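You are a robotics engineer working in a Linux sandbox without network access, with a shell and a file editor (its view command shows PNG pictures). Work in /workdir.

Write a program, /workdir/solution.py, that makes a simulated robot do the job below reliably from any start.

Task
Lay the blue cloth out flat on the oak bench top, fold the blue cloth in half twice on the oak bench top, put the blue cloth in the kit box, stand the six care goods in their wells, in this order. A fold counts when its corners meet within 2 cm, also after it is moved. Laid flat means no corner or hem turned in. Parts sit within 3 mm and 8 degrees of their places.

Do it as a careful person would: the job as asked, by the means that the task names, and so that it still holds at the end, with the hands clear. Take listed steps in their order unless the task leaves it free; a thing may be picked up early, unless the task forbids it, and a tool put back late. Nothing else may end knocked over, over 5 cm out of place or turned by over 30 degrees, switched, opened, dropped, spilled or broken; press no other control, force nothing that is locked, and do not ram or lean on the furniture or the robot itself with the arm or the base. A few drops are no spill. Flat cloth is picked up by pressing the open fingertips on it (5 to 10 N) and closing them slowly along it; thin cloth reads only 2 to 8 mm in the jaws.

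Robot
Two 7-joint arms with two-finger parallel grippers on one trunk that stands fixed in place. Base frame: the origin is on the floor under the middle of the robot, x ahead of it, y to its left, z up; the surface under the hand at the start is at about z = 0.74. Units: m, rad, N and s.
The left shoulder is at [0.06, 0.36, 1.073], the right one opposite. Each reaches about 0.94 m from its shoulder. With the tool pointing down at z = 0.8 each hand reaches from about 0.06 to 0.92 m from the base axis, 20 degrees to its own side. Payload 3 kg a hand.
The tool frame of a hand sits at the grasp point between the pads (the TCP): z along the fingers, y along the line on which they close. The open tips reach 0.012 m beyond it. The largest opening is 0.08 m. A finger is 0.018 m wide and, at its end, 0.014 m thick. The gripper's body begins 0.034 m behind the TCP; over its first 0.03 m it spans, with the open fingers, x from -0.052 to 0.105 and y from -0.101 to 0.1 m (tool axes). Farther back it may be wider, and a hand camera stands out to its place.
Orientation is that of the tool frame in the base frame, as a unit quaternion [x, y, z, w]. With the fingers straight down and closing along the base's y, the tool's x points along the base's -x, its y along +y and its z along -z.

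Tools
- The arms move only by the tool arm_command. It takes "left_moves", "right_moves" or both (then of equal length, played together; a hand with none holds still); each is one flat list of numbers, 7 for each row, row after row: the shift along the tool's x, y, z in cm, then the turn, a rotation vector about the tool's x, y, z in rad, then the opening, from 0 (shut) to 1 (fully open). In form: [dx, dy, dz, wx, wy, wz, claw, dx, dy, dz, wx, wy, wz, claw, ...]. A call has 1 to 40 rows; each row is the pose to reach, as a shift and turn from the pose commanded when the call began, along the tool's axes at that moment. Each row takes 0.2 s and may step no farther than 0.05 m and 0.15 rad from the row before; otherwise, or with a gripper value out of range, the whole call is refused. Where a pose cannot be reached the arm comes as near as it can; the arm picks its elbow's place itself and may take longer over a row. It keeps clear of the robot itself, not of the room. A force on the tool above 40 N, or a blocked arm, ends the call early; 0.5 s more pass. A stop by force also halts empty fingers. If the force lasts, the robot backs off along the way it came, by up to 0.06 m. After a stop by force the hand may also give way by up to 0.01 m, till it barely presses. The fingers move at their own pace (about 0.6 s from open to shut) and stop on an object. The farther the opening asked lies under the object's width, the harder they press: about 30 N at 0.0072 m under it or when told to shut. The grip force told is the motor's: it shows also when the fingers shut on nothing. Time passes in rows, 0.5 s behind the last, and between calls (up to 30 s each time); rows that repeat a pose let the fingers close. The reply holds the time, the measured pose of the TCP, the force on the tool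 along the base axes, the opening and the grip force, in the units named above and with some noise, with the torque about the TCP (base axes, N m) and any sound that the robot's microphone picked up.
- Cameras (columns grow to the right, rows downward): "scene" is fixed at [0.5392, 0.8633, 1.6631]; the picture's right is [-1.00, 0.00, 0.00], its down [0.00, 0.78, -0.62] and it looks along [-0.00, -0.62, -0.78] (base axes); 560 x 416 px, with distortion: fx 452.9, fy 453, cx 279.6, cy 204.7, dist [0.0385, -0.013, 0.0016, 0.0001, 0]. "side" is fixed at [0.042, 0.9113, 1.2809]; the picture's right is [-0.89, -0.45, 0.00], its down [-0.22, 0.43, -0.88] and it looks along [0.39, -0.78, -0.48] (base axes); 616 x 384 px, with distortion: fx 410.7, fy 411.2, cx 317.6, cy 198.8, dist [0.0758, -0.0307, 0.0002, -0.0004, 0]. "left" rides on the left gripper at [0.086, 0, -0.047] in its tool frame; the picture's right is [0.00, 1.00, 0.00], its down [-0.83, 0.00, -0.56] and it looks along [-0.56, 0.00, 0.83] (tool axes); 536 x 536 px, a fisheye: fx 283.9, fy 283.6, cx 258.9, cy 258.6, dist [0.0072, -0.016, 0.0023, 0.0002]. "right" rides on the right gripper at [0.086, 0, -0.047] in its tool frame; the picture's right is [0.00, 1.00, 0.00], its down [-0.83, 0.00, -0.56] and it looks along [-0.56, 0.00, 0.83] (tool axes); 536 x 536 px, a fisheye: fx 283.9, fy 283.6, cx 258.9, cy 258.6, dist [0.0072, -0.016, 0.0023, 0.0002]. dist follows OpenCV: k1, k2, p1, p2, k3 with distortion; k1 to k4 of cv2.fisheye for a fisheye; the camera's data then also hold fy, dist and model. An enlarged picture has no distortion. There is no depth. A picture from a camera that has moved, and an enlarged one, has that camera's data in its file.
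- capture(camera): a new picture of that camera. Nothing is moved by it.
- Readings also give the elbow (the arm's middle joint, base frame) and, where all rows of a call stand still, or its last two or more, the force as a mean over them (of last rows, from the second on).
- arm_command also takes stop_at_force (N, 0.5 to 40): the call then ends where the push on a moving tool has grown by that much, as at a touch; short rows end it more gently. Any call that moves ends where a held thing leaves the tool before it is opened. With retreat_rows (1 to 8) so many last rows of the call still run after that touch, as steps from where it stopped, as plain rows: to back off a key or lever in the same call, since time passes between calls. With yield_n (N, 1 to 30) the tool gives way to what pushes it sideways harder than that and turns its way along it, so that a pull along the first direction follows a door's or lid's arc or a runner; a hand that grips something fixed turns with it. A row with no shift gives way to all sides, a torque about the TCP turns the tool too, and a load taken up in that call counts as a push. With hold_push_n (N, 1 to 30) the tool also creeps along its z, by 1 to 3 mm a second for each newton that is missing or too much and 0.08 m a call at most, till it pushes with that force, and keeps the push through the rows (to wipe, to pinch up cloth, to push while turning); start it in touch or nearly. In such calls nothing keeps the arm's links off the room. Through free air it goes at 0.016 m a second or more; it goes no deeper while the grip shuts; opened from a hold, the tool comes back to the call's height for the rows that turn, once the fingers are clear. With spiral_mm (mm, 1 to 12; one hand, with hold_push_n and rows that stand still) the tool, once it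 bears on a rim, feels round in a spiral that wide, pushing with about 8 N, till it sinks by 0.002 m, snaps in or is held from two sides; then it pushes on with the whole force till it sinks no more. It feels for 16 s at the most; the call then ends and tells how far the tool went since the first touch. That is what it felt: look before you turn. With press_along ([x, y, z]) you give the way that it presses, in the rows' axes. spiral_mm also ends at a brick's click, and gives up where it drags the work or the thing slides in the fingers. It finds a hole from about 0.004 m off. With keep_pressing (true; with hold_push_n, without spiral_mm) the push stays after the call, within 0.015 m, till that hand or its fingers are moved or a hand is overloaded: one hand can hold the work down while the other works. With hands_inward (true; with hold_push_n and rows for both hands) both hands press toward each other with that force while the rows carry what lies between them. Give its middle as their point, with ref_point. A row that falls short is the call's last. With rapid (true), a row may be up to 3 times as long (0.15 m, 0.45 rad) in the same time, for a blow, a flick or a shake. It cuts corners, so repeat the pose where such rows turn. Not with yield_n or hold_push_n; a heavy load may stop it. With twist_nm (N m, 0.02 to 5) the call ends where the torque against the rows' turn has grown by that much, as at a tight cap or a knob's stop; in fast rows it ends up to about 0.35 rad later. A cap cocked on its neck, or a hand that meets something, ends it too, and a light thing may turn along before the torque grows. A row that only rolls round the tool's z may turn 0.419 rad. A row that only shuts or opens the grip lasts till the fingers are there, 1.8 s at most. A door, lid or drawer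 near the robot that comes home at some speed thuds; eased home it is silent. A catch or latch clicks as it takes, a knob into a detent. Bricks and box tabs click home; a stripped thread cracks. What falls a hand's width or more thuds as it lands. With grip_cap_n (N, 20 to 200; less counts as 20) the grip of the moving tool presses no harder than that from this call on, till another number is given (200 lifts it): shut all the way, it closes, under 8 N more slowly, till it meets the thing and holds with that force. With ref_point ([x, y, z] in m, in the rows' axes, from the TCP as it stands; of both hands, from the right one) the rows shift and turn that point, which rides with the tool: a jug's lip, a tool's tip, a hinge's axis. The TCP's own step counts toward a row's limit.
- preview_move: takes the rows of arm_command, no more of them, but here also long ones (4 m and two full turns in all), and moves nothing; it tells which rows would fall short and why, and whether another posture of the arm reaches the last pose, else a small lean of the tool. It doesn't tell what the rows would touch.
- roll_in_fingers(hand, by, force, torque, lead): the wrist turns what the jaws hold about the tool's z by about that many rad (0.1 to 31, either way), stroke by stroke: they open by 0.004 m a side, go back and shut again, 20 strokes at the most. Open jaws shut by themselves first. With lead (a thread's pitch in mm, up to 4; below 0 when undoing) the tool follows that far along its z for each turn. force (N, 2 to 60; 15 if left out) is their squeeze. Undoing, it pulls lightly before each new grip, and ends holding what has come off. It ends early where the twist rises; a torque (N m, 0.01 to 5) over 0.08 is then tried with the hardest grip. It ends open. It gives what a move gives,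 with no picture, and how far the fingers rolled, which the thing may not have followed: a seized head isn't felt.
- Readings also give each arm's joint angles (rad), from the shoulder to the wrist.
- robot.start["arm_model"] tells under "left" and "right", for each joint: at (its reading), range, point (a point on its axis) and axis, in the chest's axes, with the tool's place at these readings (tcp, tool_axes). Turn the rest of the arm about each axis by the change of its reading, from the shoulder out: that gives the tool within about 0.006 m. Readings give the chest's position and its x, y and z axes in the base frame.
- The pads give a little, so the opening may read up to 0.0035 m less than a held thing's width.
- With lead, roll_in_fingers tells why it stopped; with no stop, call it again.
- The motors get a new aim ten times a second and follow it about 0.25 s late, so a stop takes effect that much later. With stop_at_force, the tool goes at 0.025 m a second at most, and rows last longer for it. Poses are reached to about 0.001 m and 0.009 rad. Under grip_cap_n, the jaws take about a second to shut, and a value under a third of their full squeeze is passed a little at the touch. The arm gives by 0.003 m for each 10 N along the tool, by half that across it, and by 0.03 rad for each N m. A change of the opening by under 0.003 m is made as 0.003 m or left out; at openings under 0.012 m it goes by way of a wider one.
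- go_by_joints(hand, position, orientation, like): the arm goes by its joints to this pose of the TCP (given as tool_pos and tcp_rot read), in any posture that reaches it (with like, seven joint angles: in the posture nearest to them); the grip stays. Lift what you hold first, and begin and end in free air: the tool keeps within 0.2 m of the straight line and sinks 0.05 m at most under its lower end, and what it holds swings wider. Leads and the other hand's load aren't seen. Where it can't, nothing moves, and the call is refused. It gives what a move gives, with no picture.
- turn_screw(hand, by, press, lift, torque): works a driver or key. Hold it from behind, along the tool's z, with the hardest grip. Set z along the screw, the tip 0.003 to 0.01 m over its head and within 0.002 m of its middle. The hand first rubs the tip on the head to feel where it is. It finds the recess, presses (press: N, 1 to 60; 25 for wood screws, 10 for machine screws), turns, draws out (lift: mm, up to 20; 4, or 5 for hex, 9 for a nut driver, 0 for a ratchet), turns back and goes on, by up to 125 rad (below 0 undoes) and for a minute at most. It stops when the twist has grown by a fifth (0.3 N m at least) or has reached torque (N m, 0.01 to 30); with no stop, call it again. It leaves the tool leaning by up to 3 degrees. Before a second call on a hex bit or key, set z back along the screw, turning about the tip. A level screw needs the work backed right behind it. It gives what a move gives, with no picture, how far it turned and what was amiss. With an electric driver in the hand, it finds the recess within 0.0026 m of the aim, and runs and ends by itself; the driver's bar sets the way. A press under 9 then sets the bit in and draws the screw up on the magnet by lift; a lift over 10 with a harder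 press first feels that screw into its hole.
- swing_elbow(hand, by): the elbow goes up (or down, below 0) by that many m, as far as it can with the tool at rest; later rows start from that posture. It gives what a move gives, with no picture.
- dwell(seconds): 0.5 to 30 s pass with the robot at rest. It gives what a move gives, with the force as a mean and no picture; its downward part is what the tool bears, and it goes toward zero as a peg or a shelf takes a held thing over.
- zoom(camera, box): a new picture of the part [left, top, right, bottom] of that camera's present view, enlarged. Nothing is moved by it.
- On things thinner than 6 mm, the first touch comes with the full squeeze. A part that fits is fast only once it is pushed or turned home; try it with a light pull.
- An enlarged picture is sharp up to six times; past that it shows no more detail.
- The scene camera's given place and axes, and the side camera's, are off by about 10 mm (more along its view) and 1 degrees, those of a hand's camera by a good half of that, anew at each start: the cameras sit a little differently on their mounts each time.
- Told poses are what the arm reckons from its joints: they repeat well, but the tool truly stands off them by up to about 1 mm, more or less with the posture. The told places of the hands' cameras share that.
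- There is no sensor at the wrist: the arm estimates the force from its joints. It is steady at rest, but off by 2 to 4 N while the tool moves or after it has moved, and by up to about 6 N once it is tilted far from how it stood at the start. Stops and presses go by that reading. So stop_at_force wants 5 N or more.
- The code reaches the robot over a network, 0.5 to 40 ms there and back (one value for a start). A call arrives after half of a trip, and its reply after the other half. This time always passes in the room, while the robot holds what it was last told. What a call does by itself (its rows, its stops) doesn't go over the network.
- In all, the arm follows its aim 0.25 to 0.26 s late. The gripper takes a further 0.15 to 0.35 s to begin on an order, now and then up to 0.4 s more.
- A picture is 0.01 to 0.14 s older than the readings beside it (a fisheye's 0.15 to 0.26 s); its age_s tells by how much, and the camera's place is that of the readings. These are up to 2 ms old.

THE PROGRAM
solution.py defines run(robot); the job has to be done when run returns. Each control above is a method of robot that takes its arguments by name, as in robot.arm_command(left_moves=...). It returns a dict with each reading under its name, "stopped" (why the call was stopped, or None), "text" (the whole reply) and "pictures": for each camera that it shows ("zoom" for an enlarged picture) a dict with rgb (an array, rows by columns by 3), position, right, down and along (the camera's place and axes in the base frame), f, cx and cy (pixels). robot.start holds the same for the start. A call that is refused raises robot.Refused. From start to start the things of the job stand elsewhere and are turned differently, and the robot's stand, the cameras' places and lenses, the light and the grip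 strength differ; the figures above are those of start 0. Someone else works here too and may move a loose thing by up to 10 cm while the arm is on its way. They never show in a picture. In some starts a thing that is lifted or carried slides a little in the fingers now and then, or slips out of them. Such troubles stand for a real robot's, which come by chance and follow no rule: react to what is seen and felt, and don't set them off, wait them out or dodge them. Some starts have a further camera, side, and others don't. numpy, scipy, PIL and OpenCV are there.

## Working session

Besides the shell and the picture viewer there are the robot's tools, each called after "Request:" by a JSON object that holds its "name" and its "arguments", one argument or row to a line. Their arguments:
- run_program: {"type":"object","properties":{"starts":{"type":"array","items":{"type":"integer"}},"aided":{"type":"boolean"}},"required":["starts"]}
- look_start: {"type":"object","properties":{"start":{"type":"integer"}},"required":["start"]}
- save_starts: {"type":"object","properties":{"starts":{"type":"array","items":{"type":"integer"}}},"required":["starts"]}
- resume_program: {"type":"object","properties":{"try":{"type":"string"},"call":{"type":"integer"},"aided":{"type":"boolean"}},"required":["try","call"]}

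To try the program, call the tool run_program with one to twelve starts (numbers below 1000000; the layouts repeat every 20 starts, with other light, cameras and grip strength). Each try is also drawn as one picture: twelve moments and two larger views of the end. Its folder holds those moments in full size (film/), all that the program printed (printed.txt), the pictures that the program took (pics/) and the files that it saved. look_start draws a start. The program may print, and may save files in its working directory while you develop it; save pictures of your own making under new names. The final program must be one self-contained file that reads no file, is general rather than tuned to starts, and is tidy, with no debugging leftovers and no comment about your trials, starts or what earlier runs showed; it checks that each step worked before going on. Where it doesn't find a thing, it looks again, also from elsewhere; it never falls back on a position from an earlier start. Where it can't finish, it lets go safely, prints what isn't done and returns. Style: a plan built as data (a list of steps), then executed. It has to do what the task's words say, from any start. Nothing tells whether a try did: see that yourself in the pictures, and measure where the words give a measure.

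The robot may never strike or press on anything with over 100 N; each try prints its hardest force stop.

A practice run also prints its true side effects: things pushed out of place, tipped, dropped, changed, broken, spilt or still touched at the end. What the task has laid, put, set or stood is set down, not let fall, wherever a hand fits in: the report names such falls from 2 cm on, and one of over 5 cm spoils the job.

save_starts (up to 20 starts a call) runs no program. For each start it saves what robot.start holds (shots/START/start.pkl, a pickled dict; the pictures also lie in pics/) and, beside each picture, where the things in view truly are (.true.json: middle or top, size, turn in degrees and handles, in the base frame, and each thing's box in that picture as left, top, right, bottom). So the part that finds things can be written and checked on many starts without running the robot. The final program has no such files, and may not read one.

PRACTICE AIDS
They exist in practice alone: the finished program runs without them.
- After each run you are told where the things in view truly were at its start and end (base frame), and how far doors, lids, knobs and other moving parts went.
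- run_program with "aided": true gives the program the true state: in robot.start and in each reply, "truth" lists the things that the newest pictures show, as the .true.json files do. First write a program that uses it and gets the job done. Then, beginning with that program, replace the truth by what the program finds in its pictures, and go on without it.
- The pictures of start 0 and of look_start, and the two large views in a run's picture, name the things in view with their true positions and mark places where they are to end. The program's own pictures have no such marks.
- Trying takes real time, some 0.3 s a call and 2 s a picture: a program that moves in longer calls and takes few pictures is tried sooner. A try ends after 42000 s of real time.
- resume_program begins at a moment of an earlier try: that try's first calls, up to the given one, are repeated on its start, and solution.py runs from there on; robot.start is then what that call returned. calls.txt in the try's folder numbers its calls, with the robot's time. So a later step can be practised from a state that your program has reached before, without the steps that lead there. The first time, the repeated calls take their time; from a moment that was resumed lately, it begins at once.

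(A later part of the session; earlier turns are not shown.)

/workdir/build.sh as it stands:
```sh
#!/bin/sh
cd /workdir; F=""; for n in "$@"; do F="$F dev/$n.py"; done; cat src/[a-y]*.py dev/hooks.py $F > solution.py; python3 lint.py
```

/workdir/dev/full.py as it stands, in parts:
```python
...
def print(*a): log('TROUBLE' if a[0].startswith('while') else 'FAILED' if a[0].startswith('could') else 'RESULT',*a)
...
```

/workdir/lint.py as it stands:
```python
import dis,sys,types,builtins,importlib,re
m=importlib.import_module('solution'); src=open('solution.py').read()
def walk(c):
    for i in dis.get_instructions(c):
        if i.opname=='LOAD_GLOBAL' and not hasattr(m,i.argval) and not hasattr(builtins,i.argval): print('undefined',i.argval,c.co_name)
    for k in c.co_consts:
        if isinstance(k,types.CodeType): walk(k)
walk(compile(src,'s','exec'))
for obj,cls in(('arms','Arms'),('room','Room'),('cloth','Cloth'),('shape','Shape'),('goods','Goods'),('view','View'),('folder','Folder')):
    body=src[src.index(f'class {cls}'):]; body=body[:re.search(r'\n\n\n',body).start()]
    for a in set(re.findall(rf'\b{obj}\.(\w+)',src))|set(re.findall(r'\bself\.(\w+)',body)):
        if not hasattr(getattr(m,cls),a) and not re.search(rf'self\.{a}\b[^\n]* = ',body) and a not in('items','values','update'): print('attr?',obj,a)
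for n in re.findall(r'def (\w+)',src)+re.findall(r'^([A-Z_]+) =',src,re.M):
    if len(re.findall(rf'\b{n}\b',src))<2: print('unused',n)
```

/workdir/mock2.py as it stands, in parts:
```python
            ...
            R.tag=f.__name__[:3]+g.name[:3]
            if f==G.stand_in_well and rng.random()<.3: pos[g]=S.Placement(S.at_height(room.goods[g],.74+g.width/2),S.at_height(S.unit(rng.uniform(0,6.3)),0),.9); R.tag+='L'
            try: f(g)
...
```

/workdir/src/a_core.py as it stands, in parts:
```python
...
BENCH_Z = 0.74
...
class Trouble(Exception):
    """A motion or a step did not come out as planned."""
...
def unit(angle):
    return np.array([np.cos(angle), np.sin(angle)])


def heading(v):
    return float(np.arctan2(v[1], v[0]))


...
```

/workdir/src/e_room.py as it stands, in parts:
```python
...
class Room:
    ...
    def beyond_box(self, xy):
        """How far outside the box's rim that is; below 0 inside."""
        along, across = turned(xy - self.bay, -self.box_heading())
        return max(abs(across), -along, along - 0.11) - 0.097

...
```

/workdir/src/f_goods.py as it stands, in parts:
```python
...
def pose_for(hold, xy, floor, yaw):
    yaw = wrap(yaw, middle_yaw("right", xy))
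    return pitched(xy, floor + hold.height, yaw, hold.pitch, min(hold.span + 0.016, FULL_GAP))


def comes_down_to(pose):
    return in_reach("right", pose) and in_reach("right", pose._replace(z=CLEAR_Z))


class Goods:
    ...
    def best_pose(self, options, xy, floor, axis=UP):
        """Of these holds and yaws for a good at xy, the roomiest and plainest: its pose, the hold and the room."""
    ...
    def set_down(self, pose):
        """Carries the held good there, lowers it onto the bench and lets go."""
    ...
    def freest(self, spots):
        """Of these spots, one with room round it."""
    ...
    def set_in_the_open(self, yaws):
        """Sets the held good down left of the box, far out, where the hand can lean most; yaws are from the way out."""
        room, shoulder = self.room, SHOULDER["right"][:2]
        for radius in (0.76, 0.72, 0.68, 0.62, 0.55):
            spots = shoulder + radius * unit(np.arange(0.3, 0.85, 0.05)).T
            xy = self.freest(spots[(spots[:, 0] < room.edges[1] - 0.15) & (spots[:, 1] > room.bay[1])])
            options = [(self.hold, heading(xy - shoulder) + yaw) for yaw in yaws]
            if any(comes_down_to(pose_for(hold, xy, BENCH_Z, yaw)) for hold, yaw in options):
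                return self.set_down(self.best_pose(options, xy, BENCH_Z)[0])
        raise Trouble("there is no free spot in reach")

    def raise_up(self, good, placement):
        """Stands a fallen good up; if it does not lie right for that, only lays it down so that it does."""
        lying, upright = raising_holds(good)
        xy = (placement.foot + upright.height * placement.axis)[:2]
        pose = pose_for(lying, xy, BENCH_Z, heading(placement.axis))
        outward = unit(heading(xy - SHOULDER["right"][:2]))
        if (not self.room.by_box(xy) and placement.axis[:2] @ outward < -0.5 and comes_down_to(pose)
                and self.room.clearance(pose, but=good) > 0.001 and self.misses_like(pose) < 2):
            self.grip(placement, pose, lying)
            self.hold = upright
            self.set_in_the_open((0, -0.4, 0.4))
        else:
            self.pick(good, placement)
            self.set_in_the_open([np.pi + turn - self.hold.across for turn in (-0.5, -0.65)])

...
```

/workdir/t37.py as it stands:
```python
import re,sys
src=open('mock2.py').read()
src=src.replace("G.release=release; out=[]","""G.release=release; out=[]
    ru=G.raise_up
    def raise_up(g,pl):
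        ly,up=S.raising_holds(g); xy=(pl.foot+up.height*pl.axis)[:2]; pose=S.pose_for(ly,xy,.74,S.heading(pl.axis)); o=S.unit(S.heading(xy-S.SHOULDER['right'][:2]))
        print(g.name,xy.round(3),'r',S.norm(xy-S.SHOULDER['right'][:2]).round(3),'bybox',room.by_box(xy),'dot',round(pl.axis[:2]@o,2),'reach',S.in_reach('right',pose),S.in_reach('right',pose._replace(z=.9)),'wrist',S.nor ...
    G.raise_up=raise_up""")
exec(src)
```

```bash
cd /workdir; python3 - <<'E'
p='src/f_goods.py'; s=open(p).read()
old=s[s.index("        for radius in (0.76, 0.72"):s.index("    def raise_up")]
new='''        for radius in (0.76, 0.72, 0.68, 0.62, 0.55):
            spots = [xy for xy in shoulder + radius * unit(np.arange(0.3, 0.95, 0.05)).T
                     if room.edges[0] + 0.1 < xy[0] < room.edges[1] - 0.15 and xy[1] > room.bay[1]
                     and room.beyond_box(xy) > 0.12]
            if spots:
                xy = self.freest(np.array(spots))
                options = [(self.hold, heading(xy - shoulder) + yaw) for yaw in yaws]
                if any(comes_down_to(pose_for(hold, xy, BENCH_Z, yaw)) for hold, yaw in options):
                    return self.set_down(self.best_pose(options, xy, BENCH_Z)[0])
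        raise Trouble("there is no free spot in reach")

'''
s=s.replace(old,new).replace("for turn in (-0.5, -0.65)])","for turn in (-0.6, -0.4, -0.15)])")
open(p,'w').write(s)
E
./build.sh res full; sed -i 's/rng.random()<.3/rng.random()<.6/' mock2.py; python3 mock2.py 2>&1 | cut -c1-260
```

```text
attr? room min
attr? goods get
unused start_id
unused thing
unused rebuild
0 11 12 6 [] {} {}
1 0 20 5 [('stateaL', 'the teal wash bottle does not stay upright')] {} {}
2 0 18 5 [('stateaL', 'the teal wash bottle does not stay upright')] {('stapinL', 'right'): ([0.29, -0.18, 0.88, 1.88], np.float64(0.22))} {}
3 22 19 5 [('stateaL', 'the teal wash bottle does not stay upright')] {} {}
4 0 18 6 [] {} {}
5 21 15 6 [] {} {}
6 0 16 5 [('stateaL', 'the teal wash bottle does not stay upright')] {('stapur', 'right'): ([0.29, -0.49, 0.85, -0.44], np.float64(0.221))} {}
7 0 13 6 [] {('stapin', 'right'): ([0.32, -0.32, 0.88, 0.04], np.float64(0.22)), ('stagre', 'right'): ([0.3, -0.25, 0.88, 0.51], np.float64(0.221))} {}
8 26 18 6 [] {('stagreL', 'right'): ([0.32, -0.34, 0.88, 0.26], np.float64(0.219))} {}
9 0 10 6 [] {} {}
10 0 15 6 [] {} {}
11 0 13 6 [] {} {}
12 22 16 6 [] {('stapinL', 'right'): ([0.84, -0.27, 0.9, 0.19], np.float64(0.7))} {}
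13 11 9 6 [] {} {}
14 0 11 6 [] {} {}
15 13 16 5 [('stateaL', 'the teal wash bottle does not stay upright')] {} {}
16 0 18 4 [('stapinL', 'the pink polish jar does not stay upright'), ('stateaL', 'the teal wash bottle does not stay upright')] {} {}
17 14 14 6 [] {} {}
18 14 21 4 [('stapinL', 'the pink polish jar does not stay upright'), ('stateaL', 'the teal wash bottle does not stay upright')] {('stapinL', 'right'): ([0.85, -0.32, 0.94, 1.42], np.float64(0.703))} {'stayelL': np.float64(0.026), 'staredL': np.float64(0.026)}
19 0 16 5 [('stapinL', 'the pink polish jar does not stay upright')] {('statea', 'right'): ([0.34, -0.33, 0.88, 0.18], np.float64(0.219))} {}
```

```bash
cd /workdir; python3 t37.py 1 19 2>&1 | grep -v "^ *File\|Traceback" | grep -A1 "teal\|pink" | cut -c1-250; grep -n "GOODS = " -A12 src/c_find.py
```

```text
S.Trouble: the teal wash bottle does not stay upright
pink polish jar [ 0.74 -0.6 ] r 0.724 bybox False dot 1.0 reach False False wrist 0.855 yaw -0.74 clear 0.0015 0
   hold (0.038, 0.019, 0, 0.0)
pink polish jar [ 0.76 -0.1 ] r 0.748 bybox False dot -0.82 reach True True wrist 0.59 yaw 1.75 clear 0.0015 0
   hold (0.038, 0.035, np.float64(0.5538213941187233), None)
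--
teal wash bottle [ 0.5  -0.29] r 0.444 bybox False dot -0.11 reach True True wrist 0.412 yaw -2.47 clear 0.0007 0
   hold (0.031, 0.0155, 0, 3.141592653589793)
teal wash bottle [ 0.77 -0.1 ] r 0.76 bybox False dot -0.99 reach False True wrist 0.596 yaw 2.21 clear 0.0015 0
   hold (0.031, 0.0155, 0, 3.141592653589793)
teal wash bottle [ 0.77 -0.1 ] r 0.76 bybox False dot -0.99 reach False True wrist 0.596 yaw 2.21 clear 0.0015 0
   hold (0.031, 0.0155, 0, 3.141592653589793)
teal wash bottle [ 0.77 -0.1 ] r 0.76 bybox False dot -0.99 reach False True wrist 0.596 yaw 2.21 clear 0.0015 0
   hold (0.031, 0.0155, 0, 3.141592653589793)
teal wash bottle [ 0.77 -0.1 ] r 0.76 bybox False dot -0.99 reach False True wrist 0.596 yaw 2.21 clear 0.0015 0
   hold (0.031, 0.0155, 0, 3.141592653589793)
1 0 20 5 [('stateaL', 'the teal wash bottle does not stay upright')] {} {}
S.Trouble: the pink polish jar does not stay upright
pink polish jar [ 0.39 -0.27] r 0.34 bybox False dot 0.75 reach True True wrist 0.446 yaw -1.5 clear -0.0016 0
   hold (0.042, 0.0206, -0.4, 4.71238898038469)
pink polish jar [ 0.77 -0.14] r 0.746 bybox False dot -0.99 reach False True wrist 0.584 yaw 2.2 clear 0.0015 0
   hold (0.038, 0.019, 0, 3.141592653589793)
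pink polish jar [ 0.77 -0.14] r 0.746 bybox False dot -0.99 reach False True wrist 0.584 yaw 2.2 clear 0.0015 0
   hold (0.038, 0.019, 0, 3.141592653589793)
pink polish jar [ 0.77 -0.14] r 0.746 bybox False dot -0.99 reach False True wrist 0.584 yaw 2.2 clear 0.0015 0
   hold (0.038, 0.019, 0, 3.141592653589793)
pink polish jar [ 0.77 -0.14] r 0.746 bybox False dot -0.99 reach False True wrist 0.584 yaw 2.2 clear 0.0015 0
   hold (0.038, 0.019, 0, 3.141592653589793)
--
19 0 16 5 [('stapinL', 'the pink polish jar does not stay upright')] {('statea', 'right'): ([0.34, -0.33, 0.88, 0.18], np.float64(0.219))} {}
13:GOODS = [
14-    Good("pink polish jar", 0.038, 0.042, ((325, 370, 0.22, 0.62),),
15-         ((0.002, 0.019), (0.0425, 0.019)), (), (0.036, DEEP)),
16-    Good("green silk reel", 0.025, 0.046, ((95, 147, 0.28, 1),),
17-         ((0.004, 0.0116), (0.045, 0.0116)), ((0.045, 0.013), (0.046, 0.013)), (0.046, PALE)),
18-    Good("purple pearl vial", 0.016, 0.050, ((262, 325, 0.25, 1), (245, 262, 0.33, 1)),
19-         ((0.001, 0.0072), (0.044, 0.0072)), ((0.044, 0.0083), (0.050, 0.0083)), (0.047, PALE)),
20-    Good("yellow wax stick", 0.020, 0.056, ((38, 58, 0.64, 1), (47, 66, 0.5, 1)),
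21-         ((0.002, 0.0093), (0.048, 0.0093)), ((0.048, 0.0105), (0.056, 0.0105)), (0.053, PALE)),
22-    Good("red dusting brush", 0.014, 0.057, ((-6, 20, 0.58, 1), (-20, -6, 0.64, 1)),
23-         ((0.002, 0.0057), (0.038, 0.0057)), ((0.038, 0.007), (0.057, 0.007)), (0.051, DARK)),
24-    Good("teal wash bottle", 0.031, 0.070, ((149, 200, 0.28, 1),),
25-         ((0.003, 0.0147), (0.049, 0.0147), (0.058, 0.0095)), ((0.058, 0.0095), (0.070, 0.0095)), (0.065, PALE)),
```

```bash
cd /workdir; python3 - <<'E'
p='src/f_goods.py'; s=open(p).read()
old=s[s.index("                options = [(self.hold, heading(xy - shoulder) + yaw) for yaw in yaws]"):s.index("        raise Trouble(\"there is no free spot in reach\")\n\n    def raise_up")]
new='''                options = [(self.hold, yaw) for yaw in heading(xy - shoulder) + np.array(yaws)
                           if comes_down_to(pose_for(self.hold, xy, BENCH_Z, yaw))]
                if options:
                    return self.set_down(self.best_pose(options[:2], xy, BENCH_Z)[0])
'''
s=s.replace(old,new).replace("for turn in (-0.6, -0.4, -0.15)])","for turn in (-0.5, -0.65, -0.15)])")
open(p,'w').write(s)
E
./build.sh res full >/dev/null; python3 mock2.py 2>&1 | cut -c1-200
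```

```text
0 11 12 6 [] {} {}
1 0 18 6 [] {} {}
2 0 16 6 [] {('stapinL', 'right'): ([0.29, -0.18, 0.88, 1.88], np.float64(0.22))} {}
3 23 17 6 [] {} {}
4 0 18 6 [] {} {}
5 21 15 6 [] {} {}
6 0 14 6 [] {('stapur', 'right'): ([0.29, -0.49, 0.85, -0.44], np.float64(0.221))} {}
7 0 12 6 [] {('stapin', 'right'): ([0.32, -0.32, 0.88, 0.04], np.float64(0.22)), ('stagre', 'right'): ([0.3, -0.25, 0.88, 0.51], np.float64(0.221))} {}
8 26 18 6 [] {('stagreL', 'right'): ([0.32, -0.34, 0.88, 0.26], np.float64(0.219))} {}
9 0 10 6 [] {} {}
10 0 15 6 [] {} {}
11 0 13 6 [] {} {}
12 22 16 6 [] {('stapinL', 'right'): ([0.84, -0.27, 0.9, 0.19], np.float64(0.7))} {}
13 11 9 6 [] {} {}
14 0 11 6 [] {} {}
15 16 13 6 [] {} {}
16 0 14 6 [] {} {}
17 14 13 6 [] {} {}
18 18 17 6 [] {('stapinL', 'right'): ([0.85, -0.32, 0.94, 1.42], np.float64(0.703))} {}
19 0 15 6 [] {('statea', 'right'): ([0.34, -0.33, 0.88, 0.18], np.float64(0.219))} {}
```

```bash
cd /workdir; cat > solution.py <<'E'
import time
def run(robot):
    print("begin", time.time() % 10000)
    for _ in range(6): robot.capture(camera="left")
    print("end", time.time() % 10000)
E
```

```text
(no output)
```

Request:
{"name": "run_program", "arguments": {
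  "starts": [0],
  "aided": true
}}

```text
start 0: the program ran to its end; ended at 0 s after 6 calls; force stops 0; side effects: none; picture: runs/049_start0/film.png
truly, at the start (base frame, m): blue cloth middle [0.616, 0.327, 0.76], its own corners [[0.531, 0.369, 0.746], [0.606, 0.312, 0.741], [0.586, 0.267, 0.743], [0.659, 0.414, 0.741]], 24% lying open; oak bench top top [0.69, -0.04, 0.74], turned -90.0 degrees; kit box top [0.6, -0.218, 0.744], turned -90.0 degrees; teal wash bottle middle [0.465, -0.134, 0.775], turned -50.0 degrees; yellow wax stick middle [0.522, -0.01, 0.768], turned 143.0 degrees; pink polish jar middle [0.406, -0.254, 0.761], turned -122.0 degrees; red dusting brush middle [0.379, -0.425, 0.768], turned 6.0 degrees; green silk reel middle [0.481, -0.507, 0.763], turned 149.0 degrees; purple pearl vial middle [0.374, -0.196, 0.765], turned 101.0 degrees; navy kit box middle [0.6, -0.27, 0.753], turned -90.0 degrees; purple seed bead jar middle [0.975, 0.28, 0.782], turned -81.0 degrees
truly, at the end (base frame, m): blue cloth middle [0.616, 0.327, 0.76], its own corners [[0.531, 0.369, 0.746], [0.606, 0.312, 0.741], [0.586, 0.267, 0.743], [0.659, 0.414, 0.741]], 24% lying open; oak bench top top [0.69, -0.04, 0.74], turned -90.0 degrees; kit box top [0.6, -0.218, 0.744], turned -90.0 degrees; teal wash bottle middle [0.465, -0.134, 0.775], turned -50.0 degrees; yellow wax stick middle [0.522, -0.01, 0.768], turned 143.0 degrees; pink polish jar middle [0.406, -0.254, 0.761], turned -122.0 degrees; red dusting brush middle [0.379, -0.425, 0.768], turned 6.0 degrees; green silk reel middle [0.481, -0.507, 0.763], turned 149.0 degrees; purple pearl vial middle [0.374, -0.196, 0.765], turned 101.0 degrees; navy kit box middle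 [0.6, -0.27, 0.753], turned -90.0 degrees; purple seed bead jar middle [0.975, 0.28, 0.782], turned -81.0 degrees
begin 5544.401039600372
end 5551.5152270793915
```

Request:
{"name": "run_program", "arguments": {
  "starts": [1],
  "aided": true
}}

```text
start 1: the program ran to its end; ended at 0 s after 6 calls; force stops 0; side effects: none; picture: runs/050_start1/film.png
truly, at the start (base frame, m): blue cloth middle [0.677, 0.166, 0.76], its own corners [[0.602, 0.236, 0.744], [0.647, 0.173, 0.743], [0.642, 0.098, 0.772], [0.762, 0.228, 0.741]], 25% lying open; oak bench top top [0.74, -0.14, 0.74], turned -90.0 degrees; kit box top [0.65, -0.318, 0.744], turned -90.0 degrees; teal wash bottle middle [0.498, -0.26, 0.775], turned -16.0 degrees; yellow wax stick middle [0.443, -0.365, 0.768], turned 30.0 degrees; pink polish jar middle [0.594, -0.109, 0.761], turned 7.0 degrees; red dusting brush middle [0.512, -0.447, 0.768], turned 33.0 degrees; green silk reel middle [0.418, -0.279, 0.763], turned 161.0 degrees; purple pearl vial middle [0.568, -0.182, 0.765], turned 167.0 degrees; navy kit box middle [0.65, -0.37, 0.753], turned -90.0 degrees
truly, at the end (base frame, m): blue cloth middle [0.677, 0.166, 0.76], its own corners [[0.602, 0.236, 0.744], [0.647, 0.173, 0.743], [0.642, 0.098, 0.772], [0.762, 0.228, 0.741]], 25% lying open; oak bench top top [0.74, -0.14, 0.74], turned -90.0 degrees; kit box top [0.65, -0.318, 0.744], turned -90.0 degrees; teal wash bottle middle [0.498, -0.26, 0.775], turned -16.0 degrees; yellow wax stick middle [0.443, -0.365, 0.768], turned 30.0 degrees; pink polish jar middle [0.594, -0.109, 0.761], turned 7.0 degrees; red dusting brush middle [0.512, -0.447, 0.768], turned 33.0 degrees; green silk reel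 middle [0.418, -0.279, 0.763], turned 161.0 degrees; purple pearl vial middle [0.568, -0.182, 0.765], turned 167.0 degrees; navy kit box middle [0.65, -0.37, 0.753], turned -90.0 degrees
begin 5588.778834104538
end 5596.058572769165
```

```bash
cd /workdir; ./build.sh res full >/dev/null; printf 'turns=3\nturns=1\nturns=3\ntopple=2\nturns=1\nturns=3\nturns=1\nturns=3\ntopple=3\nturns=1\nturns=3\nturns=1\n' > queue.txt; python3 -c "import ast;ast.parse(open('solution.py').read())"
```

```text
(no output)
```

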